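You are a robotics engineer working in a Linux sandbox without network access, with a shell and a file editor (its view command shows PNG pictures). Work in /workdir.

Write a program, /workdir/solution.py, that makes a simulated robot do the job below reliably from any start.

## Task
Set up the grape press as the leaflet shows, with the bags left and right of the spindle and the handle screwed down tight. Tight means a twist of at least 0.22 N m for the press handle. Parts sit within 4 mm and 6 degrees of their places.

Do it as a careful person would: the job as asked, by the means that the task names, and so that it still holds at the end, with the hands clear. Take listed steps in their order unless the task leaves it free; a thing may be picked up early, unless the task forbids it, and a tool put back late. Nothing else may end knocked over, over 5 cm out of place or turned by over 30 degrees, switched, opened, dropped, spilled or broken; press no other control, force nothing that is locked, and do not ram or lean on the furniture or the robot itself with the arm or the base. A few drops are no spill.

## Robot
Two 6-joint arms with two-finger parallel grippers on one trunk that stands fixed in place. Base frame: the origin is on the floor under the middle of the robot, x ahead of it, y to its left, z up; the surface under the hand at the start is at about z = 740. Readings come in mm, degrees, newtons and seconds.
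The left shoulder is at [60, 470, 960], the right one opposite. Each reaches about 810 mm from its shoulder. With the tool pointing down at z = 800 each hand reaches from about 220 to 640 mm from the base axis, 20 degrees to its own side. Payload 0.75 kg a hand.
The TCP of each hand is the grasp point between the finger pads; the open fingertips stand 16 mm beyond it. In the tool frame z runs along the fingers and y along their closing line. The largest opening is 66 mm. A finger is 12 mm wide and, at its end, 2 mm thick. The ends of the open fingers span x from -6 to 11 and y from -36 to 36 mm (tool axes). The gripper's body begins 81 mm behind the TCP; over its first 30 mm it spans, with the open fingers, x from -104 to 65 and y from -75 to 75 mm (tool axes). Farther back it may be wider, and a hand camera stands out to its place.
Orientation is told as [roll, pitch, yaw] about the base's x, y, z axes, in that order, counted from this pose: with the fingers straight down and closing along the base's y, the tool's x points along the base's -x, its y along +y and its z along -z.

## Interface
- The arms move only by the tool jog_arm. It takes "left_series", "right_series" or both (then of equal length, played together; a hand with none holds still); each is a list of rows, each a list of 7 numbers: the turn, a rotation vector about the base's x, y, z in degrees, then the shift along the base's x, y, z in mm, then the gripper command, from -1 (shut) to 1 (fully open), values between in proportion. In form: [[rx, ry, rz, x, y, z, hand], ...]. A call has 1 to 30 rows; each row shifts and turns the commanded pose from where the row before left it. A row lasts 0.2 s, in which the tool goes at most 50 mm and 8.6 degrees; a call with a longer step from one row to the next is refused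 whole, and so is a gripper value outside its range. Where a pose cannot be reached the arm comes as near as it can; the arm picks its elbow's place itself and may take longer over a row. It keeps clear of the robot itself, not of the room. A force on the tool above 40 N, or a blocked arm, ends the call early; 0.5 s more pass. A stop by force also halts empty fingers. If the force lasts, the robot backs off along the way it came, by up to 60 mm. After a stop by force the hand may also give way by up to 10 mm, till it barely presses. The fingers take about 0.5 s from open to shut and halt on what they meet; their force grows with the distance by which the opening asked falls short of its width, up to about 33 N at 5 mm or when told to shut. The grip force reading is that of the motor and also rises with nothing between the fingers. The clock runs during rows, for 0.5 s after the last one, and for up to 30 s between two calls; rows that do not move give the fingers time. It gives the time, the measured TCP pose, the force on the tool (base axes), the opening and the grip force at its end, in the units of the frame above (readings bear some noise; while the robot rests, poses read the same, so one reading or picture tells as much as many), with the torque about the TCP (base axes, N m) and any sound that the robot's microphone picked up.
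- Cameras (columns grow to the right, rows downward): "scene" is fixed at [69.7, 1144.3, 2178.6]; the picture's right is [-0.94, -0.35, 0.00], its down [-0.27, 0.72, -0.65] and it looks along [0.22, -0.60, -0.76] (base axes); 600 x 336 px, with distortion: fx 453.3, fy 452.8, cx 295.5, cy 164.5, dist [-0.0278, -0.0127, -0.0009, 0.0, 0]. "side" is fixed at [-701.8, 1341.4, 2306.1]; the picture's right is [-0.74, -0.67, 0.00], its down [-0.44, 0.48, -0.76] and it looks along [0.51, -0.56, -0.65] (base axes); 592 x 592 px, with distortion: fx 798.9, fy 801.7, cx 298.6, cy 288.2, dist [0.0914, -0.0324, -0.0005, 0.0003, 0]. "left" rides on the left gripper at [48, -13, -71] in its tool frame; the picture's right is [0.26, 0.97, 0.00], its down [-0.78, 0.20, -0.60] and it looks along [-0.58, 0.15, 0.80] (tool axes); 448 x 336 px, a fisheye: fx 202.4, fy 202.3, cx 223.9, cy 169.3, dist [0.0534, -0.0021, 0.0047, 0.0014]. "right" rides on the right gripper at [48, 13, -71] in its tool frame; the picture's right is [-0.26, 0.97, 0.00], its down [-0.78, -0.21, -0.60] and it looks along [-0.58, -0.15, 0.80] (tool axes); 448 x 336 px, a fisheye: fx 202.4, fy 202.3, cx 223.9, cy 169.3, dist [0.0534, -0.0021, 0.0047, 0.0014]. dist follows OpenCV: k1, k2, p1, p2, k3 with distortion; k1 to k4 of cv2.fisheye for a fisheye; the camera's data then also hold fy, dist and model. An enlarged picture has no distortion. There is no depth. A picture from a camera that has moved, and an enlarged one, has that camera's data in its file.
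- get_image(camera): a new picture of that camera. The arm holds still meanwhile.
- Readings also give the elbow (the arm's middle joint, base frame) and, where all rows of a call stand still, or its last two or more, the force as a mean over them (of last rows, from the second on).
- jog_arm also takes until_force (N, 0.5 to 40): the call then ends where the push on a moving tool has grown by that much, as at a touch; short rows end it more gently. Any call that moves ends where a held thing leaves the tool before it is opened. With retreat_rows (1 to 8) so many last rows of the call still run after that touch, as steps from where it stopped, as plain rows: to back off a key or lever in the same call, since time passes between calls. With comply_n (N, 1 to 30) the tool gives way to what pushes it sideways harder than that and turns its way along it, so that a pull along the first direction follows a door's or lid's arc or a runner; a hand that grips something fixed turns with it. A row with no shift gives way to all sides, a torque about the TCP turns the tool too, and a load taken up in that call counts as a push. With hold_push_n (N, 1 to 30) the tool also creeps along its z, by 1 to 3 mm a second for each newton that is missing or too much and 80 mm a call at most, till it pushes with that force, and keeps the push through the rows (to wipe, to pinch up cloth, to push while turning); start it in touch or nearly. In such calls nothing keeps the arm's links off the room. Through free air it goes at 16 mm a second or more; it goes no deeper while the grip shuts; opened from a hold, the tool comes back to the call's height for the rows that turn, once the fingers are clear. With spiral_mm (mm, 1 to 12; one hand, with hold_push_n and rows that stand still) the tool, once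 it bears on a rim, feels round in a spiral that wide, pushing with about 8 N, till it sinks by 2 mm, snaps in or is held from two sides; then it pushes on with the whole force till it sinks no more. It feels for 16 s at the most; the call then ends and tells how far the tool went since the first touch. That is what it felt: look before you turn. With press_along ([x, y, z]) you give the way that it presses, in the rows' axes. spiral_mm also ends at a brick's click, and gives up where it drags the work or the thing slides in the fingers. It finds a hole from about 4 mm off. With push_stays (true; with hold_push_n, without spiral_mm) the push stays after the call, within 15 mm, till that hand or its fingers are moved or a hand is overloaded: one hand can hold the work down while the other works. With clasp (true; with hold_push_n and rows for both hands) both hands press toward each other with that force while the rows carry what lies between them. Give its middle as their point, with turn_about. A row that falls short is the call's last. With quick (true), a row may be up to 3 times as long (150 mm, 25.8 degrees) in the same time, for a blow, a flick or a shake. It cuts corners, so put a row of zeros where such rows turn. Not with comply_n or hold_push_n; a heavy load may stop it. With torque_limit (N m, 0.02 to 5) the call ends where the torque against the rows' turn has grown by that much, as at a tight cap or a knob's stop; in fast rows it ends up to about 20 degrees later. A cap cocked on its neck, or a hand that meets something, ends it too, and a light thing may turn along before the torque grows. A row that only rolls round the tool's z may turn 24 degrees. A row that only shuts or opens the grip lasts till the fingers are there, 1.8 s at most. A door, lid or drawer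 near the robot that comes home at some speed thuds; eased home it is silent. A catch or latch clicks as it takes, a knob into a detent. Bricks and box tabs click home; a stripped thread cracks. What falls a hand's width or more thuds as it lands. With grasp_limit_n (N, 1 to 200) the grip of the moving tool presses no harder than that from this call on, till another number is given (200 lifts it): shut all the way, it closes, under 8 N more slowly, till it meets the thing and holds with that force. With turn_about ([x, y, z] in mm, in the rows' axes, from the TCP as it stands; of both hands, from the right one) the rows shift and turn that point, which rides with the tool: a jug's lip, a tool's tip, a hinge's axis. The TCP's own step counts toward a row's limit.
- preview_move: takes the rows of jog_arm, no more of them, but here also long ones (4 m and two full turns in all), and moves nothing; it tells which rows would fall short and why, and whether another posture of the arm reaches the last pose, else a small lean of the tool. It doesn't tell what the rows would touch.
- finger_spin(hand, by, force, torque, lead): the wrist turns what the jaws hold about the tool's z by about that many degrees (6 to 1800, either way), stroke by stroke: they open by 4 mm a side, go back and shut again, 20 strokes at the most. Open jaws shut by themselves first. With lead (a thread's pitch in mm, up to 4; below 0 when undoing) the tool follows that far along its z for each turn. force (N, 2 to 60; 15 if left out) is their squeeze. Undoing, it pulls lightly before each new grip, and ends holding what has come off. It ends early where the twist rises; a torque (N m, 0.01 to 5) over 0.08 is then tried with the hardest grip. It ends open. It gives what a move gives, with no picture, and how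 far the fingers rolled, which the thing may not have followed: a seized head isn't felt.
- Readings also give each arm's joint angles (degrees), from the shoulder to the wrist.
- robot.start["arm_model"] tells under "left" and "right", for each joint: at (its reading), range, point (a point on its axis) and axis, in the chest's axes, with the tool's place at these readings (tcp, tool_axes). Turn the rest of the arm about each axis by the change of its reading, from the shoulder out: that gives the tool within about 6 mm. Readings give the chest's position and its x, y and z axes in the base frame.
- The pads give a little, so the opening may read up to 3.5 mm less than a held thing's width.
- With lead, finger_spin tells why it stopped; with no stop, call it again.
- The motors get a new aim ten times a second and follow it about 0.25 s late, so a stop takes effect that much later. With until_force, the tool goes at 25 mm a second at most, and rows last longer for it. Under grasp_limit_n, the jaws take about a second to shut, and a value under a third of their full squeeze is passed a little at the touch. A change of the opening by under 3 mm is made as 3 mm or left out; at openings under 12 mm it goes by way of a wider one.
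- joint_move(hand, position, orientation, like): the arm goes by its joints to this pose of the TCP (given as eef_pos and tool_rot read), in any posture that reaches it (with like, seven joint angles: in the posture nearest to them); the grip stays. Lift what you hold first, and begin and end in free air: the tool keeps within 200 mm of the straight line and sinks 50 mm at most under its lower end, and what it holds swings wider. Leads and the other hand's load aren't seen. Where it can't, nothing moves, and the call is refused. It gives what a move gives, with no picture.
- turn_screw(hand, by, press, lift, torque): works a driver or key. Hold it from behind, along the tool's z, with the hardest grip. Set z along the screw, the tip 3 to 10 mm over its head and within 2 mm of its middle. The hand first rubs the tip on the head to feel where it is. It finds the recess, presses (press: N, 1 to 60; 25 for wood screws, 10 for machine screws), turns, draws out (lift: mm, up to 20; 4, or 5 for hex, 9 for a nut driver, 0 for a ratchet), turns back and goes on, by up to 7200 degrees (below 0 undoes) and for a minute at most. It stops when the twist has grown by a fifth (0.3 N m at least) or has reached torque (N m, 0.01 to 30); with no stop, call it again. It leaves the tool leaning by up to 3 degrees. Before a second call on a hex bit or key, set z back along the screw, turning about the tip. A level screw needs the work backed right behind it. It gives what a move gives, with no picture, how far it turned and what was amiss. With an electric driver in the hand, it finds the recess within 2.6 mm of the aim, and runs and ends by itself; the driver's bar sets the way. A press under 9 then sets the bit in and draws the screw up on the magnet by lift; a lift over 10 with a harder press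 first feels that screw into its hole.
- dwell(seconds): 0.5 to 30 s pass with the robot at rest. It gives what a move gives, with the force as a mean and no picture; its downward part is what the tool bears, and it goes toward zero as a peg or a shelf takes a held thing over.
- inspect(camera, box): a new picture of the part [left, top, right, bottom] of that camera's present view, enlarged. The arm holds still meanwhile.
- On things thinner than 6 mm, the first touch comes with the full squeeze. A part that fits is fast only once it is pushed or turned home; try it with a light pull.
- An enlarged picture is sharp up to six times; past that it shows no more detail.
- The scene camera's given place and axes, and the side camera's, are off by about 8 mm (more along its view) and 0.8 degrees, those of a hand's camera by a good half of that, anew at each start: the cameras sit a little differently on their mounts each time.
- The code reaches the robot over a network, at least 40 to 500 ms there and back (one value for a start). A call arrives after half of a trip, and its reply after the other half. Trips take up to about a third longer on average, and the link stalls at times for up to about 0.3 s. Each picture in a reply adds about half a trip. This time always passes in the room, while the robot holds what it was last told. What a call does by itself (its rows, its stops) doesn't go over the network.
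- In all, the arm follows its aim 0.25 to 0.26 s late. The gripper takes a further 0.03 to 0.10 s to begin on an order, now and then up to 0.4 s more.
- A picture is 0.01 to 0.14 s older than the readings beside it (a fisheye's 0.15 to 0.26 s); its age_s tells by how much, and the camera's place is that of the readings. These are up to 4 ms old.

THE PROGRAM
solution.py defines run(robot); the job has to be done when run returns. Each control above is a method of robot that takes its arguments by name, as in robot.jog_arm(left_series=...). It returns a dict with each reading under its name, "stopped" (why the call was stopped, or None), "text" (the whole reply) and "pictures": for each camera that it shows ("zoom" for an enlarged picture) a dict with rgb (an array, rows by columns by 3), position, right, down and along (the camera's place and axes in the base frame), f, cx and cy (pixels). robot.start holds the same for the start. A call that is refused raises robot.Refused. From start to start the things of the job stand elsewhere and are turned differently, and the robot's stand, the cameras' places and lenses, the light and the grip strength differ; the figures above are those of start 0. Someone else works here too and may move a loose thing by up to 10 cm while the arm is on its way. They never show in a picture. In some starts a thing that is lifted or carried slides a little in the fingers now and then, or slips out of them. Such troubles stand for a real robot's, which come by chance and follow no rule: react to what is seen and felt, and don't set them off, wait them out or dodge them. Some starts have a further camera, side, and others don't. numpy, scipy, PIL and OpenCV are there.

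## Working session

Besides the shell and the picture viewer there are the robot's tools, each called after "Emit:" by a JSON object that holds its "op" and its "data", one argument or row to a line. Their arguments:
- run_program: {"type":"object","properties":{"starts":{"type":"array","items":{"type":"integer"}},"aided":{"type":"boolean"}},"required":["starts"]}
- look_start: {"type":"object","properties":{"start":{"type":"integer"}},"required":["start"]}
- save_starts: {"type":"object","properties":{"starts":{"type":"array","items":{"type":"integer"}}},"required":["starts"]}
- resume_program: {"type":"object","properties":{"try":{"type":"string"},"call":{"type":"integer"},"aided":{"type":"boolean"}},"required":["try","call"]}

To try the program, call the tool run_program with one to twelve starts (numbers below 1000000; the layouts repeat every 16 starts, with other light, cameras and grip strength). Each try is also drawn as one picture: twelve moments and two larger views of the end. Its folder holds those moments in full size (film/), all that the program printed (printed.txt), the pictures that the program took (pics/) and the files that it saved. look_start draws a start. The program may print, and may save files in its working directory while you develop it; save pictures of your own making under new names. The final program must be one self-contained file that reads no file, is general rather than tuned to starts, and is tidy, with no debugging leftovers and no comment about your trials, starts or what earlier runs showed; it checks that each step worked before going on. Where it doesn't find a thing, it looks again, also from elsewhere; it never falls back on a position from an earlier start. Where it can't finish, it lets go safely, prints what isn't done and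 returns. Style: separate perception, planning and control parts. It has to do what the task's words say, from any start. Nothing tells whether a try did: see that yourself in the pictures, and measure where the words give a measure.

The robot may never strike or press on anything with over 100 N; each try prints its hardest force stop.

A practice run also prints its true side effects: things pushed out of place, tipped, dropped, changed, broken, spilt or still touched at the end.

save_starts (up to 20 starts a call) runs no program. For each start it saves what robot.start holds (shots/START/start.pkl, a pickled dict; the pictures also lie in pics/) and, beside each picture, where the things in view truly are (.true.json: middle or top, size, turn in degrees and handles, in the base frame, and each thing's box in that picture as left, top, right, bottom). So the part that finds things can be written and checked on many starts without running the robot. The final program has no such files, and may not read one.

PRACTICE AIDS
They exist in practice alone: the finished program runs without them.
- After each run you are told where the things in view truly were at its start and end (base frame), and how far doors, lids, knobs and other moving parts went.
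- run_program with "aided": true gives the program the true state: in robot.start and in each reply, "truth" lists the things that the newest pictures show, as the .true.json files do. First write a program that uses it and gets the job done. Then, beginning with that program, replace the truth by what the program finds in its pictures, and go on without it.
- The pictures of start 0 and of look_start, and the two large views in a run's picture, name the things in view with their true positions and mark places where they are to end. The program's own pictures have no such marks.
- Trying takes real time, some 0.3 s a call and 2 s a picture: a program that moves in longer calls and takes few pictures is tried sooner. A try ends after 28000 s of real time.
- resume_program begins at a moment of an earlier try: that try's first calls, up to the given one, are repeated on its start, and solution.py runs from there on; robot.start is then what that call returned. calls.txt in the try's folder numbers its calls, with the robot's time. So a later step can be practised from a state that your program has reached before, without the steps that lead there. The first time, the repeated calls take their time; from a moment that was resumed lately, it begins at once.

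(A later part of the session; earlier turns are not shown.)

```bash
cd /workdir; for s in 64 65 66 67 68 69 70 71 73 76 78 79; do echo "--- $s"; grep -E "^grape|^slide|miss|Trouble|PREVIEW|STOPPED|regain|SYNC|held|placed|let go|Error" runs/034_start$s/log.txt | cut -c1-170 | sed 's/grape bag //; s/doubt.*//' ; done | head -230
```

```text
--- 64
   regain left 0 astray 0.1
   regain right 0 astray 0.2
   held bag share 0.83 n 177 d [ 0.7 -3.6  1.8] [-5.3  1.3 -0.3] err [ 0.5 -3.5 -0.2  0. ] 
   let go at [-0.2  1.2  2.4]
   placed bag share 0.86 n 190 d [-0.4 -0.4  0. ] [0.  0.  0.5] err [-0.4 -5.4  0.   0. ] 
   held bag share 0.80 n 283 d [-1.4 -0.1  3.3] [ 1.4 -0.2  0.1] err [ 0.6 -5.5  0.5  0. ] 
   held bag share 0.84 n 295 d [ 0.3 -0.2  0.6] [0.  0.  0.1] err [ 0.9 -5.1  1.   1. ] 
   held bag share 0.75 n 222 d [-0.2  0.2 -0.3] [-0.   0.1  0.2] err [ 0.8 -5.7  1.3  2. ] 
   let go at [-0.5  0.2  1.3]
   placed bag share 0.79 n 275 d [-0.5 -0.9  0. ] [-0. -0. -0.] err [ 0.1 -6.   0.   0. ] 
   miss 1.0 0.0
   held bag share 0.82 n 92 d [-1.3 -1.8  3.1] [ 0.3  0.9 -0.2] err [-4.  -7.8 -1.1  1. ] 
   let go at [ 0.6 -0.3  1.6]
   placed bag share 0.78 n 98 d [ 3.1  1.9 -0.1] [ 0.   0.  -0.3] err [-1.9 -4.1 -0.1  0. ] 
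   held bag share 0.69 n 353 d [-1.   3.6  0.8] [3.  0.3 0.2] err [ 0.8 -6.7  0.7  1. ] 
   held bag share 0.62 n 318 d [0.  0.4 1.1] [-0.7 -0.7  0.6] err [-0.4 -5.3  1.2  3. ] 
   held bag share 0.68 n 270 d [-0.2 -3.1 -1.3] [-2.5  1.3 -0.3] err [ 0.5 -6.8  0.6  3. ] 
   let go at [0.5 0.7 8.9]
   placed bag share 0.82 n 349 d [0.7 1.5 0.1] [-0.  -0.  -0.2] err [ 0.5 -5.6  0.1  0. ] 
   miss 1.7 0.2
--- 65
   regain left 0 astray 0.7
   regain right 0 astray 0.4
   held bag share 0.73 n 306 d [-2.2 -3.9  1.2] [-1.7 -0.5  1. ] err [-2.1 -0.1  1.6  1. ] 
   held bag share 0.72 n 304 d [0.6 0.3 1.8] [ 0.3 -0.1  0.2] err [-1.9 -0.4  0.8  2. ] 
   held bag share 0.89 n 295 d [-0.5  1.1 -0.2] [ 1.   0.6 -0. ] err [-2.3  0.6  1.1  3. ] 
   let go at [0.5 0.4 3. ]
   placed bag share 0.85 n 332 d [0.4 1.4 0.1] [ 0.   0.  -1.1] err [-1.2  0.6  0.1  0. ] 
   miss 1.4 1.1
   held bag share 0.83 n 179 d [ 2.6 -0.1  2.5] [-0.6 -3.7  1.5] err [1.  0.4 1.2 0. ] 
   let go at [ 0.8 -0.   2.9]
   placed bag share 0.90 n 210 d [-1.6 -0.8 -0. ] [ 0.  -0.  -0.5] err [ 0.9  0.2 -0.   0. ] 
   held bag share 0.73 n 220 d [-0.6  1.6  2.7] [ 1.5  0.  -0.3] err [-1.  -0.5 -1.   0. ] 
   held bag share 0.73 n 115 d [-1.1 -0.1 -1.5] [-0.   1.2  0.1] err [-1.   0.2 -0.5  1. ] 
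   held bag share 0.76 n 101 d [-0.6  0.1 -0.2] [0.1 0.7 0.2] err [-0.9  0.2 -0.4  1. ] 
   let go at [-1.1  0.5  1.4]
   placed bag share 0.76 n 135 d [-0.3 -0.1 -0. ] [-0.   0.   0.3] err [-1.5 -0.8 -0.   0. ] 
   miss 0.3 0.3
--- 66
   regain left 0 astray 0.0
   regain right 0 astray 0.5
   held bag share 0.76 n 296 d [-2.1 -0.5  2.1] [0.3 0.2 0.5] err [1.2 4.8 0.5 1. ] 
   held bag share 0.73 n 288 d [-0.1  0.4  0.6] [ 0.2  0.  -0.1] err [1.  5.2 0.5 1. ] 
   held bag share 0.86 n 273 d [0.  0.3 0.6] [-0.   0.1 -0.1] err [1.2 5.2 1.2 1. ] 
   let go at [0.2 0.7 3.6]
   placed bag share 0.88 n 306 d [ 0.4 -0.6  0. ] [ 0.  -0.  -0.1] err [1.8 4.8 0.  0. ] 
   miss 0.7 0.1
   held bag share 0.79 n 211 d [-2.9  4.1  0.2] [ 4.   2.1 -0.3] err [ 2.3  4.7 -1.   2. ] 
   held bag share 0.71 n 118 d [-0.7  0.4 -0.7] [0.  1.1 0. ] err [ 2.1  4.9 -1.6  5. ] 
   held bag share 0.73 n 108 d [-0.5  0.2 -0.1] [-0.1  0.8  0.1] err [ 2.3  4.4 -2.2  4. ] 
   let go at [0.1 0.7 7.3]
   placed bag share 0.92 n 177 d [ 0.7 -3.3 -1.5] [-0.4  0.2  1.7] err [ 1.8  3.3 -1.5  0. ] 
   miss 3.5 1.7
   held bag share 0.74 n 200 d [-0.8  1.1 -0.7] [ 1.1  0.3 -0.4] err [ 2.4  4.2 -1.6  1. ] 
   held bag share 0.77 n 133 d [ 0.2  0.3 -0.5] [0.2 0.1 0.1] err [ 2.   3.5 -2.   2. ] 
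   held bag share 0.75 n 112 d [-0.1  0.2 -0.7] [0.  0.5 0.2] err [ 2.5  4.2 -2.9  2. ] 
   let go at [0.5 0.4 1.9]
   placed bag share 0.75 n 147 d [-0.4 -1.7 -0. ] [-0.   0.  -0.2] err [ 1.6  3.6 -0.   0. ] 
   miss 1.8 0.2
--- 67
   regain left 0 astray 0.0
   regain right 0 astray 0.2
   held bag share 0.70 n 136 d [1.3 0.4 3.5] [-0.5 -0.1  1.6] err [-1.5  2.   0.2  1. ] 
   let go at [0.3 0.4 2.5]
   placed bag share 0.88 n 205 d [-0.2 -0.1  0. ] [-0.   0.  -1.3] err [-1.2  1.9  0.   0. ] 
   held bag share 0.79 n 311 d [-1.3 -1.3  0.6] [0.7 0.2 0.3] err [-3.7  2.3  0.7  2. ] 
   held bag share 0.72 n 288 d [-0.3  2.5  1.1] [ 2.5 -0.2 -0.5] err [-4.3  3.3  0.8  0. ] 
   held bag share 0.73 n 252 d [ 0.3  0.3 -0.2] [ 0.3 -0.1  0.1] err [-3.8  3.1  1.8  2. ] 
   let go at [0.3 0.1 1.6]
   placed bag share 0.81 n 325 d [ 0.5 -1.9  0.1] [-0.  -0.   0.1] err [-3.6  2.5  0.1  0. ] 
   miss 1.9 0.1
   held bag share 0.75 n 287 d [-1.4  2.2  1.8] [1.3 0.2 0.5] err [-1.4  2.   0.8  1. ] 
   held bag share 0.70 n 265 d [ 0.2 -0.1  0. ] [ 0.1  0.1 -0.2] err [-1.9  2.1  0.1  2. ] 
   held bag share 0.78 n 188 d [-0.8 -0.4  0.1] [-0.4  0.6 -0. ] err [-2.   1.2 -0.2  1. ] 
   let go at [ 0.2 -0.2  9.2]
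   placed bag share 0.74 n 204 d [-0.4 -1.1 -0. ] [ 0.  0. -0.] err [-2.2  1.2 -0.   0. ] 
   miss 1.2 0.0
--- 68
   regain left 0 astray 0.1
   regain right 0 astray 0.2
   held bag share 0.75 n 317 d [-2.  -3.   2.3] [-2.1 -0.4  0.9] err [ 2.7 -0.1  1.2  1. ] 
   held bag share 0.74 n 312 d [ 0.4 -0.3  0.4] [-0.1 -0.2  0.1] err [ 2.8 -0.7  0.8  3. ] 
   held bag share 0.80 n 273 d [ 0.1  0.9 -0.2] [ 1.   0.3 -0.1] err [3.3 0.4 1.7 3. ] 
   let go at [-0.4 -0.4  1.9]
   placed bag share 0.86 n 332 d [-0.   0.7  0.1] [ 0.  -0.  -1.2] err [ 3.5 -0.3  0.1  0. ] 
   miss 0.7 1.2
   held bag share 0.80 n 243 d [-0.4  1.   2.8] [ 0.8 -0.3 -0.6] err [ 3.4  0.3 -0.4  1. ] 
   held bag share 0.73 n 124 d [-1.   0.  -1.2] [0. 1. 0.] err [ 3.  -0.4 -1.3  2. ] 
   held bag share 0.79 n 113 d [-1.1  0.4 -0.8] [0.2 2.3 0.6] err [ 3.3 -0.4 -0.6  1. ] 
   let go at [-0.9 -0.1  0.8]
   placed bag share 0.82 n 162 d [-1.  -1.1 -0. ] [-0.   0.  -0.1] err [ 3.1 -1.  -0.   0. ] 
   miss 1.5 0.1
--- 69
   regain left 0 astray 0.6
   regain right 0 astray 0.9
   held bag share 0.68 n 324 d [-3.8 -1.8 -1.8] [-1.2  2.2  0.7] err [5.3 1.3 1.  3. ] 
   held bag share 0.69 n 325 d [ 0.2 -0.1  1.2] [ 0. -0.  0.] err [4.4 0.6 0.3 0. ] 
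   held bag share 0.78 n 300 d [-0.2  0.6 -0.2] [ 0.3  0.1 -0.2] err [4.4 1.4 0.5 1. ] 
   let go at [ 1.1 -0.1  3.1]
   placed bag share 0.86 n 373 d [1.  1.5 0.2] [ 0.  -0.  -1.5] err [5.2 1.6 0.2 0. ] 
   miss 1.8 1.5
   held bag share 0.78 n 269 d [-3.2  1.1  0.7] [ 0.   2.4 -0.2] err [ 4.9  1.1 -0.4  3. ] 
   held bag share 0.77 n 160 d [-1.2 -0.5 -1.3] [-0.8  1.2 -0.1] err [5.3 0.9 0.1 1. ] 
   held bag share 0.82 n 164 d [-0.2 -0.4 -0.1] [-1.6  0.9  1.4] err [ 5.1  0.8 -0.1  1. ] 
   let go at [-0.3 -0.   2.3]
   placed bag share 0.78 n 212 d [ 0.7  0.7 -0. ] [-0.  -0.   0.5] err [ 4.9  0.8 -0.   0. ] 
   miss 1.0 0.5
--- 70
   regain left 0 astray 0.1
   regain right 0 astray 0.9
   held bag share 0.88 n 93 d [1.6 4.1 4.6] [ 4.2 -2.3  0.7] err [0.2 4.5 0.3 0. ] 
   let go at [-0.6  0.2  2.1]
   placed bag share 0.71 n 89 d [-2.3 -3.7 -0. ] [ 0.  -0.   0.1] err [ 0.1  2.3 -0.   0. ] 
   held bag share 0.74 n 263 d [-1.4  0.7  2.6] [ 1.1  0.1 -0.6] err [0.3 5.  0.5 1. ] 
   held bag share 0.79 n 283 d [ 0.1 -0.2  0.5] [ 0.1 -0.2  0.1] err [-0.   4.7  0.5  2. ] 
   held bag share 0.81 n 245 d [-0.1 -1.7 -0.6] [-1.9 -0.1 -0. ] err [0.8 4.  1.2 1. ] 
   let go at [-0.2  0.8  0.8]
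   placed bag share 0.80 n 276 d [0.  1.7 0. ] [-0.  -0.   0.1] err [0.4 4.6 0.  0. ] 
   miss 1.7 0.1
   held bag share 0.80 n 123 d [-2.3  5.6  3.6] [5.8 4.3 0. ] err [ 2.7  4.3 -0.8  1. ] 
   let go at [ 0.8 -1.   2.6]
   placed bag share 0.87 n 152 d [ 0.7 -2.2 -0. ] [ 0.  -0.  -0.7] err [ 2.1  3.8 -0.   0. ] 
   STOPPED 323 stopped in row 9 (right hand): the held thing left the tool; the commanded pose is now the measured one
Trouble: the right arm stopped in row 9 (right hand): the held thing left the tool; the commanded pose is now the measured one.
   regain left 0 astray 2.4
   regain right 0 astray 3.2
Trouble: the bag is not where it was.
   regain left 0 astray 1.4
   regain right 0 astray 2.2
Trouble: the bag is not where it was.
   regain left 0 astray 1.3
   regain right 0 astray 2.4
Trouble: the bag is not where it was.
   regain left 0 astray 2.3
   regain right 0 astray 1.6
Trouble: the bag is not where it was.
   regain left 0 astray 2.3
   regain right 0 astray 1.3
Trouble: the bag is not where it was.
   regain left 0 astray 2.3
   regain right 0 astray 2.2
Trouble: the bag is not where it was.
   regain left 0 astray 2.4
   regain right 0 astray 2.8
Trouble: the bag is not where it was.
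   regain left 0 astray 3.1
   regain right 0 astray 1.9
Trouble: the bag is not where it was.
   regain left 0 astray 3.2
   regain right 0 astray 2.0
Trouble: the bag is not where it was.
   regain left 0 astray 3.2
   regain right 0 astray 1.7
Trouble: the bag is not where it was.
   regain left 0 astray 1.8
   regain right 0 astray 2.5
Trouble: the bag is not where it was.
--- 71
   regain left 0 astray 0.1
   regain right 0 astray 0.3
   held bag share 0.78 n 332 d [-0.2 -1.7  1.5] [ 0.   0.4 -0.2] err [7.5 4.8 0.3 1. ] 
   held bag share 0.74 n 317 d [-0.   0.1  0.7] [0.1 0.1 0.1] err [7.2 5.1 0.1 1. ] 
   held bag share 0.90 n 305 d [-0.3  0.2 -0.1] [0.2 0.1 0. ] err [6.7 5.4 0.5 1. ] 
   let go at [ 0.5 -0.1  3.1]
   placed bag share 0.81 n 311 d [ 0.9 -0.7  0.1] [ 0.   0.  -0.1] err [7.2 5.2 0.1 0. ] 
   miss 1.2 0.1
   held bag share 0.75 n 271 d [-0.5  1.7 -0.3] [0.8 0.5 0.8] err [8.8 4.8 0.7 1. ] 
   held bag share 0.73 n 183 d [-1.1 -0.6  0.3] [-0.7  0.8 -0.1] err [ 7.5  4.  -0.1  1. ] 
   held bag share 0.79 n 176 d [-0.1 -0.2  0. ] [-0.2  0.2  0.1] err [7.5 4.6 0.9 1. ] 
   let go at [0.2 0.6 8.2]
   placed bag share 0.70 n 169 d [ 1.1  1.3 -0. ] [-0.  -0.  -0.4] err [ 7.6  4.1 -0.   0. ] 
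   miss 1.7 0.4
--- 73
   regain right 0 astray 0.5
   regain left 0 astray 0.6
   held bag share 0.66 n 339 d [ 0.6 -3.8  0.7] [-2.  -0.6 -0.4] err [-1.9 -3.3  1.8  1. ] 
   held bag share 0.64 n 325 d [-0.1  0.2  0.2] [ 0.1  0.  -0.1] err [-2.5 -3.4  1.4  3. ] 
   held bag share 0.73 n 280 d [-0.8  0.6 -0.6] [ 0.6  1.1 -0.2] err [-2.9 -2.9  0.2  3. ] 
   let go at [-0.4 -0.7  1.1]
   placed bag share 0.76 n 324 d [0.1 0.5 0.1] [ 0.  -0.   0.8] err [-3.  -3.6  0.1  0. ] 
   miss 0.5 0.8
   held bag share 0.72 n 222 d [-1.6  0.1  2.6] [-0.4  0.3 -1.3] err [-3.4 -3.4  0.4  1. ] 
   held bag share 0.72 n 151 d [-0.7 -0.   0.1] [-0.3  0.5 -0. ] err [-3.4 -3.1  0.2  0. ] 
   held bag share 0.84 n 165 d [ 1.  -3.2 -0.2] [-3.7 -0.   0.8] err [-2.1 -4.6  0.2  0. ] 
   let go at [-1.3 -0.9  2.3]
   placed bag share 0.79 n 161 d [-1.5  1.9 -0. ] [ 0.  0. -0.] err [-3.9 -3.2 -0.   0. ] 
   miss 2.4 0.0
--- 76
   regain right 0 astray 0.1
   regain left 0 astray 0.6
   held bag share 0.77 n 306 d [-0.7 -1.4  0.2] [ 0.  -0.1  0.1] err [ 2.5 -0.2  0.5  0. ] 
   held bag share 0.69 n 275 d [ 0.2 -0.1 -0. ] [ 0.  -0.3  0. ] err [2.9 0.2 0.7 0. ] 
   held bag share 0.87 n 274 d [0.1 1.1 1.1] [0.6 0.2 0.1] err [ 1.9 -0.4  0.8  0. ] 
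   let go at [-0.3 -0.6  1.4]
   placed bag share 0.85 n 292 d [-0.3 -1.3  0.1] [ 0.   0.  -0.5] err [ 2.3 -0.8  0.1  0. ] 
   miss 1.4 0.5
   held bag share 0.76 n 260 d [-0.9  0.9  3.4] [-0.7  0.1  0.3] err [ 3.3 -0.9  0.1  1. ] 
   held bag share 0.73 n 133 d [-0.6 -0.3 -0.3] [-0.   0.8 -0.2] err [ 2.4 -1.2 -0.7  0. ] 
   held bag share 0.77 n 146 d [-0.5 -0.5  0.5] [-0.7  0.5 -0.3] err [ 2.2 -1.4 -0.1  1. ] 
   let go at [ 0.6 -0.1  4.2]
   placed bag share 0.83 n 181 d [ 2.6  1.4 -0. ] [-0.  -0.   1.9] err [ 2.1 -1.2 -0.   0. ] 
   miss 2.9 1.9
--- 78
   regain left 0 astray 0.0
   regain right 0 astray 2.5
   held bag share 0.71 n 286 d [-4.7  1.8  5.5] [ 2.   1.3 -1.1] err [2.2 2.8 0.2 1. ] 
   held bag share 0.69 n 279 d [-0.2  0.   0.3] [ 0.1  0.1 -0. ] err [ 1.6  2.5 -0.5  2. ] 
Trouble: the left hand is held up by something.
   regain left 30 astray 6.7
   regain right 0 astray 2.5
   held bag share 0.85 n 157 d [ 2.   0.2 -1.1] [ 0.8 -0.1  0. ] err [ 2.6  2.8 -2.1  2. ] 
   let go at [-0.7 -0.3  1.9]
   placed bag share 0.86 n 196 d [-0.1 -2.3  0. ] [-0.  -0.   1.3] err [1.3 1.7 0.  0. ] 
   held bag share 0.79 n 270 d [-0.1  0.   3.1] [1.4 0.2 0.2] err [1.2 2.4 1.1 1. ] 
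   held bag share 0.76 n 259 d [0.1 0.2 0.3] [ 0.2 -0.   0. ] err [1.8 1.7 0.9 1. ] 
   held bag share 0.69 n 198 d [ 0.  -0.1 -0.1] [ 0.1 -0.1 -0. ] err [1.8 1.8 0.8 1. ] 
   let go at [-0.4 -0.2  2.5]
   placed bag share 0.78 n 267 d [-0.4 -1.   0. ] [-0.  -0.   0.1] err [1.2 2.6 0.  0. ] 
   miss 1.1 0.1
   held bag share 0.70 n 145 d [-4.8  2.8  0.4] [1.4 1.4 0.9] err [-4.3 -1.1 -3.  19. ] 
   let go at [-0.1  0.   2.1]
   placed bag share 0.80 n 191 d [12.7 12.1  0. ] [ 0.   0.  -0.4] err [1.1 1.1 0.  0. ] 
   held bag share 0.68 n 352 d [ 0.1  3.  -0.3] [ 2.2 -0.1  0.6] err [1.8 1.9 1.3 0. ] 
   held bag share 0.71 n 358 d [-0.1 -1.6  0.4] [-2.3 -0.2  0.8] err [1.8 2.6 0.7 2. ] 
   held bag share 0.71 n 284 d [-1.  -1.3 -0.1] [-0.7  1.4 -0.6] err [ 1.4  1.3 -0.2  1. ] 
   let go at [-0.  -0.4  7.7]
   placed bag share 0.82 n 348 d [1.  0.9 0.1] [-0.  -0.  -0.7] err [1.5 1.5 0.1 0. ] 
   miss 1.4 0.7
--- 79
```

View /workdir/runs/034_start65/film.png

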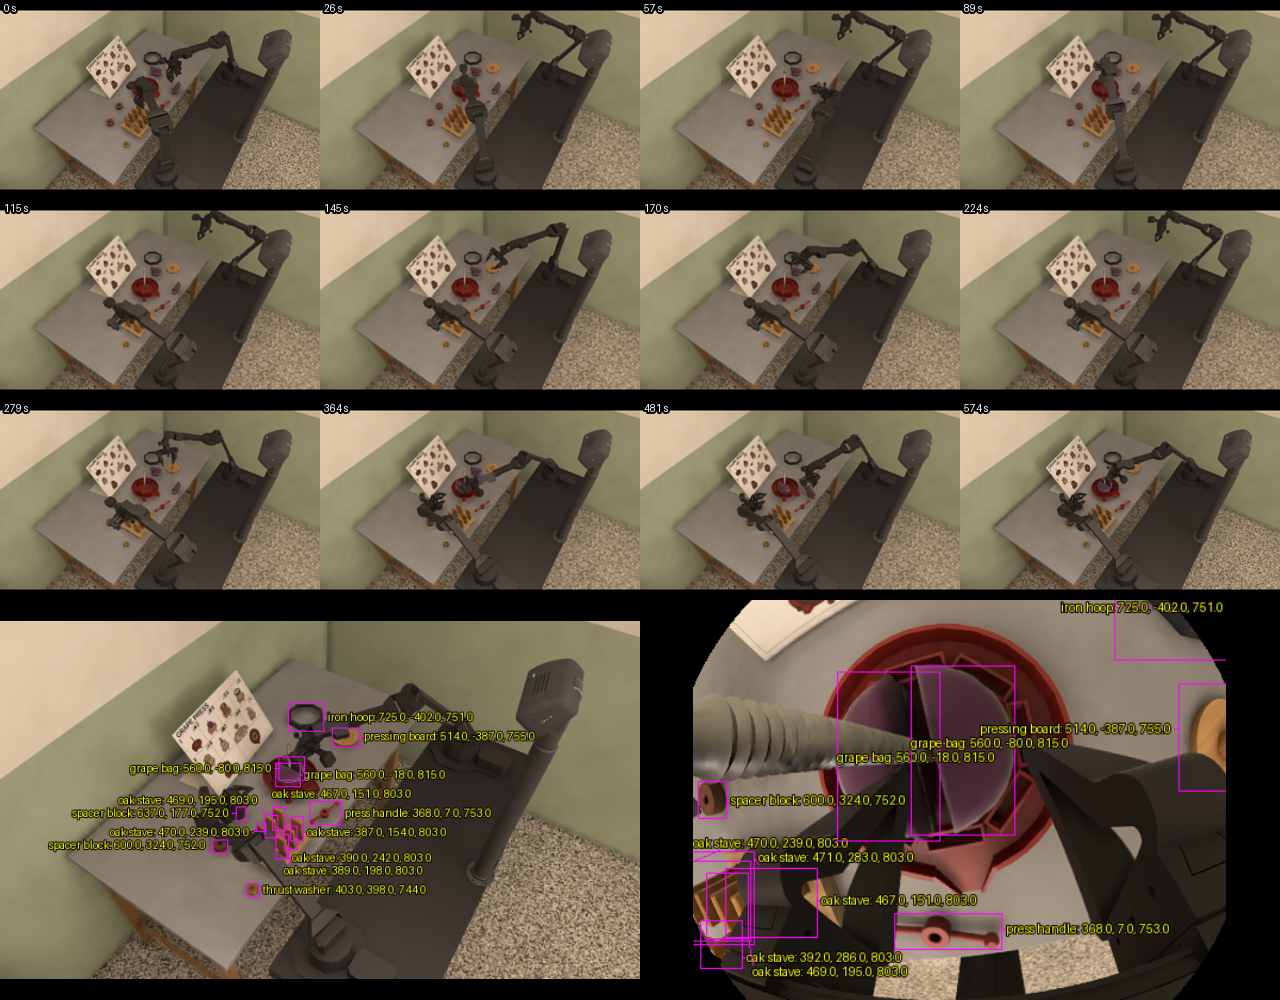

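```bash
cd /workdir; cat src/30_parts.py; grep -l "left the tool" runs/*/log.txt runs/*/printed.txt 2>/dev/null; grep -c "" runs/034_start70/calls.txt; sed -n 318,326p runs/034_start70/calls.txt | cut -c1-300
```

```text
# ======================================================================================
# Models of the press and its parts
# ======================================================================================

TABLE_Z = 740.0
# Heights in the base's own frame, whose origin lies on the table under the spindle.
DISH_FLOOR, SOCKET_TOP, THREAD_START, SPINDLE_TIP = 40.0, 60.0, 208.5, 221.7
SOCKET_APOTHEM = 66.7
HOOP_DEPTH = 19.0  # how far the staves reach into the hoop
THREAD_PITCH, BAR_HEIGHT = 3.0, 18.0  # the latter over the handle's underside
RACK_FLOOR, RACK_TOP = 6.0, 24.0
RACK_SLOTS = [shift(x, y, RACK_FLOOR) for x in (-66, -22, 22, 66) for y in (-40, 40)]
PAD = np.array([1.5, 0.0, 11.0])  # where the fingertips bear, in the tool frame


class Grasp:
    """A way to hold a part: the tool's pose in the part's frame and the width between the pads."""

    def __init__(self, pose, width, cost=0.0):
        self.pose, self.width, self.cost = pose, width, cost


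def pinch(pad, toward, tilt, roll, width, cost=0.0):
    """The grasp with the pads at a point and the fingers tilted from straight down toward an azimuth."""
    pose = shift(*pad) @ turn(2, toward) @ turn(1, -tilt) @ TOOL_DOWN @ turn(2, roll) @ shift(*-PAD)
    return Grasp(pose, width, cost + 0.01 * tilt)


def pad_height(lowest, tilt):
    """Height of the pads when the fingertips' lowest corner is at the given height."""
    return lowest + 5 * np.cos(np.radians(tilt)) + 5.5 * np.sin(np.radians(tilt))


def leanings(most, step=5):
    return itertools.product(range(0, most + 1, step), (0, 180))


class Kind:
    """What is known about a sort of part; its origin is the middle of its underside."""

    def __init__(self, name, solids, edges=(), grasps=(), symmetry=1, most_drop=0.0, pick_gap=14.0, release_gap=8.0,
                 shell=None, roughness=0.25, leans=(0,)):
        self.name, self.solids, self.grasps, self.leans = name, solids, list(grasps), leans
        self.shell, self.roughness = shell or solids, roughness  # what the eye sees of it, and how closely
        self.edges = np.vstack([np.empty((0, 13)), *edges])
        self.symmetry, self.round = symmetry, symmetry > 8
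        self.turns = turn(2, np.arange(symmetry) * 360.0 / symmetry)
        self.most_drop, self.pick_gap, self.release_gap = most_drop, pick_gap, release_gap
        self.corners = np.vstack([solid.corners for solid in solids])
        self.height = self.corners[:, 2].max()
        self.middle = np.array([0, 0, self.height / 2])
        self.radius = np.linalg.norm(self.corners - self.middle, axis=1).max()

    def points(self):
        """Points that cover the part, and the opening of a ring."""
        points = np.vstack([solid.surface(12) for solid in ([Solid(self.corners)] if self.symmetry == 8 else self.solids)])
        return points[np.unique(np.floor(points / 10), axis=0, return_index=True)[1]]


def stave_kind():
    body = loft(rectangle(3.5, 19.5, 0), rectangle(5, 21, 1.5), rectangle(5, 21, 113.5), rectangle(3.5, 19.5, 115))
    grasps = []
    for tilt, roll in leanings(85):
        for depth in (17, 11):
            shallow = 0.06 * (17 - depth)
            grasps.append(pinch((0, -6 * np.sin(np.radians(tilt)), 115 - depth), 90, tilt, roll, 10, shallow))
            grasps.append(pinch((0, 0, 115 - depth), 0, tilt, roll, 42, shallow + 0.3))
        if tilt >= 70:
            grasps.append(pinch((-2, 0, 106), 0, tilt, roll, 42, 1.0))
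    return Kind("stave", [body], [solid_edges(body, 2)], grasps, symmetry=2, most_drop=15)


BAG_RADIUS, BAG_CENTRE = 54.0, -31.0


def segment(radius, chord, z, centre=BAG_CENTRE + 1.1):
    """Outline of a circle cut off at some distance from its centre."""
    half_angle = np.degrees(np.arccos(chord / radius))
    return polar(radius, np.linspace(-half_angle, half_angle, 25), z) + [centre, 0, 0]


def bag_kind():
    body = loft(*(segment(BAG_RADIUS, 8, z, BAG_CENTRE) for z in (0, 70)))
    cloth = loft(segment(48.7, 9.7, 0), segment(50.7, 7, 10), segment(52.5, 6.7, 25), segment(53, 6.6, 50),
                 segment(51.7, 6.8, 60), segment(45.7, 11, 69.5))
    edges = [solid_edges(cloth, 2, creases=False), cord_edges(segment(53.8, 6, 34.5), 0.9, 2.5)]
    grasps = []
    for (tilt, roll), sense, lowest, aside in itertools.product(leanings(65), (-1, 1), (48, 54, 59), (8, 14, 19)):
        thickness = np.sqrt(BAG_RADIUS ** 2 - aside ** 2) + BAG_CENTRE + 23
        grasps.append(pinch((thickness / 2 - 23, -sense * aside, pad_height(lowest, tilt)), 90 * sense, tilt, roll,
                            thickness, 0.03 * aside + 0.05 * (lowest - 48)))
    return Kind("bag", [body], edges, grasps, most_drop=14, pick_gap=18, release_gap=5, shell=[cloth], roughness=0.7,
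                leans=tuple(range(-24, 25, 6)))


def hoop_kind():
    walls = [loft(*(octagon(apothem, z)[[i - 1, i]] for apothem, z in ((76, 0), (73, 0), (76, 22), (62.8, 22), (62.8, 19))))
             for i in range(8)]
    edges = [solid_edges(loft(octagon(76, 0), octagon(76, 22)), 3), rim_edges(octagon(62.8, 22), 3)]
    grasps = [pinch((69.25, 0, pad_height(10, tilt)), 90 * sense, tilt, roll, 13.5)
              for (tilt, roll), sense in itertools.product(leanings(60), (-1, 1))]
    return Kind("hoop", walls, edges, grasps, symmetry=8, most_drop=16, pick_gap=18)


def round_kind(name, layers, mouth, lowest, most_drop):
    """A part turned about its bore, from (radius, bottom, top, bevel) layers; it is held by the top one."""
    solids = [disc(*layer) for layer in layers]
    radius, _, top, _ = layers[-1]
    edges = [solid_edges(solid, layers[0][0] / 18) for solid in solids]
    edges += [rim_edges(circle(mouth, top), 1.5), rim_edges(circle(7, top + 7 - mouth), 1.5)]
    grasps = [pinch((0, 0, pad_height(lowest, tilt)), 0, tilt, roll, 2 * radius) for tilt, roll in leanings(60)]
    return Kind(name, solids, edges, grasps, symmetry=24, most_drop=most_drop)


def handle_kind():
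    along_x = shift(z=BAR_HEIGHT) @ turn(1, 90)
    arms = [Solid(apply(along_x, np.vstack([circle(4.5, sense * end, 24) for end in (15, 58)]))) for sense in (-1, 1)]
    ball = np.vstack([circle(9.2 * np.cos(slope), 9.2 * np.sin(slope), 16) for slope in np.radians(range(-60, 61, 30))])
    solids = [disc(17, 0, 22, 0.8), *arms, *(Solid(ball + [sense * 64.2, 0, BAR_HEIGHT]) for sense in (-1, 1))]
    edges = [solid_edges(solid, 1.5, creases=solid is solids[0]) for solid in solids] + [rim_edges(circle(8, 22), 1.5)]
    grasps = [pinch((0, 0, pad_height(5, tilt)), toward, tilt, roll, 34, 0.01 * abs(toward))
              for tilt, roll in leanings(60) for toward in range(-50, 51, 10)]
    fingers = GRIPPER["left"].points(34)
    grasps = [grasp for grasp in grasps if min(solid.clearance(apply(grasp.pose, fingers)) for solid in solids[1:]) > 1.5]
    return Kind("handle", solids, edges, grasps, symmetry=2)


def base_kind():
    dish = loft(circle(101.2, 38, 90), circle(104.85, 56, 90))
    spindle = loft(circle(6, DISH_FLOOR, 24), circle(6, SPINDLE_TIP - 6, 24), circle(4, SPINDLE_TIP, 24))
    spout = loft(*(np.array([[-95, -27, z], [-95, 27, z], [-129, -14, z], [-129, 14, z]]) for z in (36, 56)))
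    socket = np.vstack([rim_edges(rectangle(6.83 + wall, 22.7 + wall, SOCKET_TOP), 4) for wall in (-1.4, 1.4)])
    sockets = [placed_edges(socket, turn(2, 45 * i) @ shift(x=SOCKET_APOTHEM)) for i in range(8)]
    rim = solid_edges(dish, 4, creases=False)
    rim = rim[(rim[:, 0] > -95) & (np.abs(rim[:, 5]) < 0.5)]
    collar = loft(octagon(75, DISH_FLOOR), octagon(75, SOCKET_TOP - 0.5))
    return Kind("base", [dish, collar, spout, spindle], [rim, solid_edges(spindle, 4, creases=False), *sockets])


def rack_kinds():
    plate = loft(rectangle(92, 80, 0), rectangle(92, 80, RACK_TOP))
    staves = [Solid(apply(slot, STAVE.corners)) for slot in RACK_SLOTS]
    full = Kind("rack of staves", [plate, *staves], [placed_edges(STAVE.edges, slot) for slot in RACK_SLOTS], symmetry=2)
    return Kind("rack", [plate], [solid_edges(plate, 4)], symmetry=2), full


STAVE, BAG, HOOP, HANDLE = stave_kind(), bag_kind(), hoop_kind(), handle_kind()
BOARD = round_kind("board", [(57, 0, 14, 1), (20, 14, 30, 1)], mouth=7.6, lowest=17, most_drop=30)
SPACER = round_kind("spacer", [(26, 0, 24, 0.8)], mouth=8.9, lowest=5, most_drop=20)
WASHER = round_kind("washer", [(21, 0, 9, 0.8)], mouth=8.8, lowest=1, most_drop=10)
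BASE, (RACK, FULL_RACK) = base_kind(), rack_kinds()
LEAFLET = Kind("leaflet", [box((x, 450), (-265, 265), (0, z)) for x, z in ((190, 70), (210, 150), (235, 240), (260, 330))])
STAND = Kind("robot stand", [box((-100, 185), (-640, 640), (0, 105))])
UNSEEN = Kind("unseen things", [box((230, 900), (-800, 800), (0, 240)), box((690, 900), (-800, 800), (0, 330))])
MOVED = Kind("parts that someone may have moved", [box((-250, 300), (-680, 680), (0, 60))])
CLUTTER = Kind("unseen parts", [box((-250, 300), (-680, 680), (0, 125))])


class Place:
    """A pose at which to set a part down. From mouth above it on, a socket or the spindle leaves little room.

    On the way down to the mouth the part keeps aside, along its own x. A place with play does not centre the part.
    """

    def __init__(self, kind, pose, mouth=0.0, aside=0.0, yaws=(0,), play=False):
        self.kind, self.pose, self.mouth, self.yaws, self.play = kind, pose, mouth, np.array(yaws), play
        self.poses, self.detour = pose @ turn(2, self.yaws), shift(*aside * pose[:3, 0])
        self.snug = mouth > 0 and not aside

    def miss(self, pose):
        """Distance and angle by which a pose of the part is off this place."""
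        relative = inverse(self.pose) @ pose
        yaw = 0.0 if self.kind.round else np.abs(wrap(heading(relative[:3, 0]) - self.yaws, 360 / self.kind.symmetry)).min()
        return (np.linalg.norm(apply(relative, self.kind.middle) - self.kind.middle),
                np.hypot(yaw, angle_between(relative[:3, 2], UP)))


def leaflet_places(base):
    """The places of the parts in the leaflet's order, far staves first; the handle's is where the thread begins."""
    depth = SOCKET_TOP - DISH_FLOOR
    places = [Place(BAG, base @ turn(2, yaw) @ shift(x=-BAG_CENTRE, z=DISH_FLOOR), depth, aside=20) for yaw in (90, -90)]
    places += [Place(STAVE, base @ turn(2, yaw) @ shift(x=SOCKET_APOTHEM, z=DISH_FLOOR), depth)
               for yaw in (0, -45, 45, -90, 90, -135, 135, 180)]
    places.append(Place(HOOP, base @ shift(z=DISH_FLOOR + STAVE.height - HOOP_DEPTH), HOOP_DEPTH, play=True))
    level = DISH_FLOOR + BAG.height
    for kind in (BOARD, SPACER, SPACER, WASHER):
        places.append(Place(kind, base @ shift(z=level), SPINDLE_TIP - level))
        level += kind.height
    return places + [Place(HANDLE, base @ shift(z=THREAD_START), SPINDLE_TIP - THREAD_START, yaws=range(0, 180, 15))]


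def upright(pose, level):
    """The pose of a part that stands on a level."""
    return shift(pose[0, 3], pose[1, 3], level) @ turn(2, heading(pose[:3, 0]))


class Thing:
    """A part as the robot believes it to lie."""

    def __init__(self, kind, pose):
        self.kind, self.pose = kind, pose
        self.in_place = self.lost = False

    def found_at(self, pose):
        on_table = pose[2, 3] < TABLE_Z + 3 and angle_between(pose[:3, 2], UP) < 5
        self.pose, self.lost = upright(pose, TABLE_Z) if on_table else pose, False

    def middle(self):
        return apply(self.pose, self.kind.middle)

    def solids(self):
        return [(solid, self.pose) for solid in self.kind.solids]
runs/028_start35/log.txt
runs/028_start39/log.txt
runs/028_start44/log.txt
runs/032_start55/log.txt
runs/032_start60/log.txt
runs/034_start70/log.txt
runs/025_start17/printed.txt
runs/025_start19/printed.txt
runs/025_start24/printed.txt
runs/025_start28/printed.txt
555
318 512.6 s jog_arm
319 513.3 s preview_move
320 519.9 s jog_arm
321 522.8 s jog_arm
322 523.1 s preview_move
323 525.9 s jog_arm
324 527.5 s dwell
325 528.3 s jog_arm
326 529.9 s dwell
```

View /workdir/runs/034_start70/film.png

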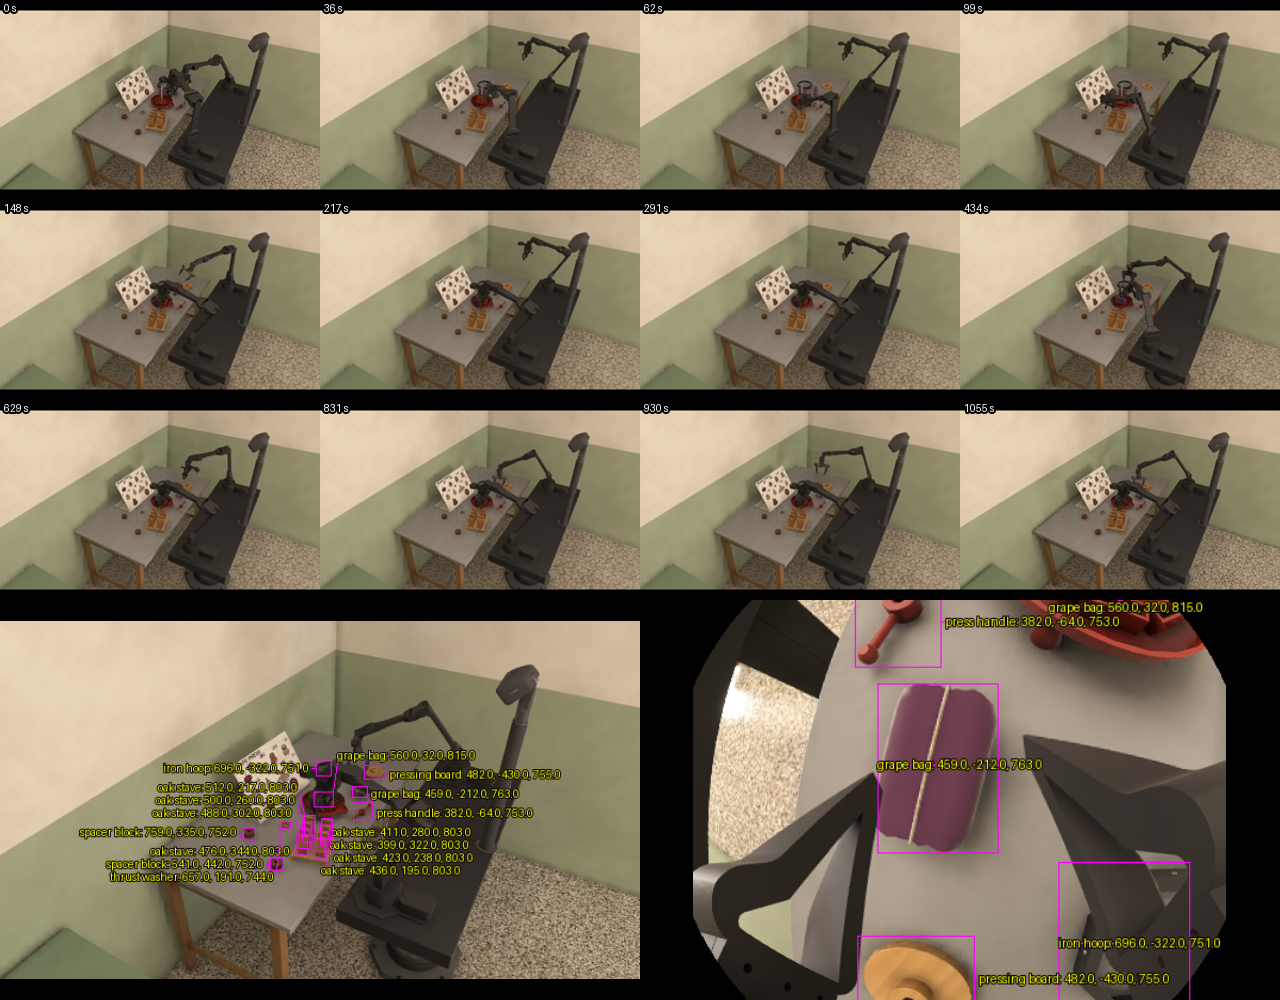

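```bash
cd /workdir; for f in $(grep -l "left the tool" runs/*/log.txt runs/*/printed.txt 2>/dev/null); do echo "--- $f"; grep -B4 -A3 -m3 "STOPPED.*left the tool" $f | cut -c1-150 | grep -v "^--" | head -24; done
```

```text
--- runs/028_start35/log.txt
   close bag share 0.81 n 190 d [ 1.5  1.2 -3.1] [-0.1 -0.2 -0.1] doubt [0.4 0.3 0.3 0.1 0.2 0.4]
   close bag share 0.81 n 189 d [ 0.2 -0.3  0.1] [-0.  -0.  -0.1] doubt [0.4 0.3 0.3 0.1 0.2 0.4]
   at grasp [ 0.4  0.1 -0.5]
   shut 45.2 for 45.4 [ 0.3  0.3 -0.6]
   STOPPED 152 stopped in row 12 (right hand): the held thing left the tool; the commanded pose is now the measured one
Trying again: the right arm stopped: stopped in row 12 (right hand): the held thing left the tool; the commanded pose is now the measured one.
   again bag share 0.35 n 75 d [16.9  8.1  0. ] [   0.4    1.1 -156.5] doubt [0.  0.  0.8 0.4 0.8 0. ]
bag call 161 right tilt 60 w 43 drop 0 cost 3.3 True
--- runs/028_start39/log.txt
   close bag share 0.68 n 174 d [ 2.   1.3 -0.1] [-0.1 -0.1 -0.1] doubt [0.3 0.3 0.3 0.1 0.2 0.4]
   close bag share 0.70 n 180 d [ 0.3 -0.   0.2] [-0.1 -0.2 -0.6] doubt [0.3 0.3 0.3 0.1 0.2 0.3]
   at grasp [0.6 0.4 1.1]
   shut 44.8 for 42.5 [0.3 0.4 0.7]
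   STOPPED 153 stopped in row 5 (right hand): the held thing left the tool; the commanded pose is now the measured one
Trying again: the right arm stopped: stopped in row 5 (right hand): the held thing left the tool; the commanded pose is now the measured one.
   again bag share 0.96 n 204 d [-1.6 -6.3 -1.5] [ 0.1 -0.  -3.1] doubt [0.4 0.4 0.6 0.3 0.6 1.3]
bag call 160 right tilt 30 w 43 drop 0 cost 1.8 True
--- runs/028_start44/log.txt
   close bag share 0.99 n 124 d [ 0.4 -1.1 -2.5] [-0.  -0.   2.1] doubt [0.4 0.4 0.3 0.2 0.3 0.5]
   close bag share 0.82 n 109 d [-1.  -0.8 -0.4] [-0. -0. -1.] doubt [0.4 0.4 0.3 0.2 0.3 0.4]
   at grasp [ 0.6  0.  -0. ]
   shut 45.2 for 42.5 [ 0.4 -0.3 -0.5]
   STOPPED 151 stopped in row 5 (right hand): the held thing left the tool; the commanded pose is now the measured one
Trying again: the right arm stopped: stopped in row 5 (right hand): the held thing left the tool; the commanded pose is now the measured one.
   again bag share 0.76 n 161 d [ 0.2 -0.9 -1.8] [-0.  0. -4.] doubt [0.4 0.4 0.5 0.2 0.5 1.1]
bag call 158 right tilt 35 w 43 drop 0 cost 1.9 True
--- runs/032_start55/log.txt
   close bag share 0.73 n 185 d [ 3.  -1.6 -1.2] [-0.7 -0.2 -1.1] doubt [0.4 0.4 0.3 0.1 0.2 0.4]
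   close bag share 0.74 n 186 d [-0.1 -0.3 -0.1] [-0.3  0.1 -0.1] doubt [0.3 0.3 0.3 0.1 0.2 0.3]
   at grasp [0.3 0.3 0.3]
   shut 45.2 for 42.5 [ 0.1  0.4 -0. ]
   STOPPED 198 stopped in row 5 (right hand): the held thing left the tool; the commanded pose is now the measured one
Trouble: the right arm stopped: stopped in row 5 (right hand): the held thing left the tool; the commanded pose is now the measured one.
   regain left 0 astray 1.6
   regain right 0 astray 0.4
   close stave share 0.99 n 120 d [-2.3  1.6  0.7] [ 0.2 -0.   0.6] doubt [0.2 0.3 1.  0.4 0.1 0.1]
   close stave share 1.00 n 107 d [ 0.4 -0.1 -0. ] [ 0. -0. -0.] doubt [0.1 0.3 1.9 0.5 0.1 0.1]
   at grasp [-0.   0.1  0.9]
   shut 41.0 for 42 [0.3 0.4 0.9]
   STOPPED 1021 stopped in row 1 (right hand): the held thing left the tool; the commanded pose is now the measured one
Trouble: the right arm stopped: stopped in row 1 (right hand): the held thing left the tool; the commanded pose is now the measured one.
   regain left 0 astray 2.8
   regain right 30 astray 3.1
--- runs/032_start60/log.txt
   close bag share 0.98 n 180 d [ 1.1 -0.1 -0.6] [ 0.2 -0.1 -0. ] doubt [0.4 0.4 0.3 0.1 0.2 0.7]
   close bag share 0.96 n 174 d [ 0.2  0.2 -0.3] [ 0.2 -0.   0. ] doubt [0.4 0.4 0.3 0.1 0.2 0.6]
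   at grasp [ 0.5 -1.6 -1.3]
   shut 43.8 for 42.5 [ 0.3 -1.3 -1.4]
   STOPPED 303 stopped in row 5 (right hand): the held thing left the tool; the commanded pose is now the measured one
Trouble: the right arm stopped: stopped in row 5 (right hand): the held thing left the tool; the commanded pose is now the measured one.
   regain left 0 astray 2.5
   regain right 30 astray 12.9
--- runs/034_start70/log.txt
   close bag share 0.76 n 182 d [-0.4  0.2 -0.3] [-0. -0. -1.] err [ 1.7  4.1 -0.3  0. ] doubt [0.3 0.3 0.2 0.2 0.2 0.4]
   close bag share 0.68 n 167 d [ 0.1  0.6 -0.1] [ 0.1  0.1 -0.1] err [ 1.8  4.6 -0.4  0. ] doubt [0.3 0.3 0.2 0.2 0.2 0.4]
   at grasp [0.5 0.9 0.6]
   shut 45.1 for 42.5 [0.6 0.8 0.3]
   STOPPED 323 stopped in row 9 (right hand): the held thing left the tool; the commanded pose is now the measured one
Trouble: the right arm stopped in row 9 (right hand): the held thing left the tool; the commanded pose is now the measured one.
   regain left 0 astray 2.4
   regain right 0 astray 3.2
--- runs/025_start17/printed.txt
   close bag share 0.95 n 148 d [-2.2  1.4 -5.9] [-0.   0.2 -0.4] doubt [0.8 0.6 0.3 0.2 0.3 0.5]
   close bag share 0.85 n 106 d [-0.2  0.2  1.8] [-0.   0.  -0.1] doubt [0.4 0.4 0.3 0.2 0.2 0.4]
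   at grasp [ 0.5 -0.4  0.1]
   shut 45.2 32.8 for 44.2 [ 0.3 -0.4 -0.1]
   STOPPED 288 stopped in row 5 (right hand): the held thing left the tool; the commanded pose is now the measured one
Trying again: the right arm stopped: stopped in row 5 (right hand): the held thing left the tool; the commanded pose is now the measured one.
   again bag share 0.77 n 112 d [ -0.3 -12.4  -0. ] [-0.1 -0.6 -5.5] doubt [0.  0.  1.2 0.3 0.8 0. ]
bag call 296 right tilt 20 w 44 drop 0 cost 2.1 True
--- runs/025_start19/printed.txt
   held board share 0.90 n 343 d [ 1.5 -1.1 -0.3] [ 0.1  0.3 -0.1] doubt [0.8 0.3 1.1 1.  0.8 0.8]
      far 0 [104.  107.9 128.4] [-10.33   2.79  26.34  20.7    3.6  -65.  ] [-1.  1.  1.  1.  1. -1.] [-0.26  0.07  0.67  0.52  0.09 -1.65]
      far 1 [189.  195.7 231.8] [ -17.93  -24.3    95.65   51.4   -27.45 -120.38] [-1.  1.  1.  1.  1. -1.] [-0.51 -0.27  2.01  1.24 -0.29 -3.  ]
      far 2 [ 82.2 100.6  97.8] [-10.68   2.31  21.39  17.81   5.18 -59.89] [-1.  1.  1.  1.  1. -1.] [-0.84 -0.2   2.66  1.79 -0.13 -3.  ]
   STOPPED 998 stopped in row 24 (right hand): the held thing left the tool; the commanded pose is now the measured one
Trying again: the right arm stopped: stopped in row 24 (right hand): the held thing left the tool; the commanded pose is now the measured one.
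   again board share 0.60 n 150 d [-65.3  26.6   0. ] [ -1.   -1.3 -71.8] doubt [0.  0.  4.4 0.3 0.3 0. ]
board call 1007 right tilt 35 w 40 drop 0 cost 1.0 True
--- runs/025_start24/printed.txt
   close hoop share 0.84 n 250 d [-0.5 -1.4 -2.4] [ 0.1 -0.2 -0.1] doubt [0.3 0.2 0.3 0.2 0.1 0.3]
   close hoop share 0.92 n 266 d [-0.4 -0.  -0.3] [0.  0.1 0.1] doubt [0.3 0.2 0.3 0.2 0.1 0.3]
   at grasp [-0.1  0.4 -0.6]
   shut 11.0 20.9 for 13.5 [ 0.5  0.5 -0.5]
   STOPPED 908 stopped in row 5 (right hand): the held thing left the tool; the commanded pose is now the measured one
Trying again: the right arm stopped: stopped in row 5 (right hand): the held thing left the tool; the commanded pose is now the measured one.
   again hoop share 0.89 n 255 d [ 1.5  0.5 -4.1] [ 0.1 -0.1  0.3] doubt [0.4 0.4 0.5 0.2 0.2 0.6]
hoop call 917 right tilt 0 w 14 drop 0 cost 0.1 True
--- runs/025_start28/printed.txt
   close bag share 0.90 n 178 d [-1.6 -1.9 -3.3] [ 0.1 -0.   2. ] doubt [0.4 0.3 0.2 0.1 0.2 0.4]
   close bag share 0.85 n 121 d [-0.4 -0.3 -0.3] [-0.1 -0.   0.3] doubt [0.4 0.4 0.3 0.2 0.3 0.4]
   at grasp [ 0.9  0.2 -1.1]
   shut 45.0 33.1 for 42.5 [ 1.   0.3 -1.1]
   STOPPED 152 stopped in row 5 (right hand): the held thing left the tool; the commanded pose is now the measured one
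Trying again: the right arm stopped: stopped in row 5 (right hand): the held thing left the tool; the commanded pose is now the measured one.
   again bag share 0.76 n 105 d [11.7  1.  -0. ] [ 0.1 -0.2  1.3] doubt [0.  0.  0.8 0.3 0.6 0. ]
bag call 159 right tilt 35 w 43 drop 0 cost 2.0 True
```

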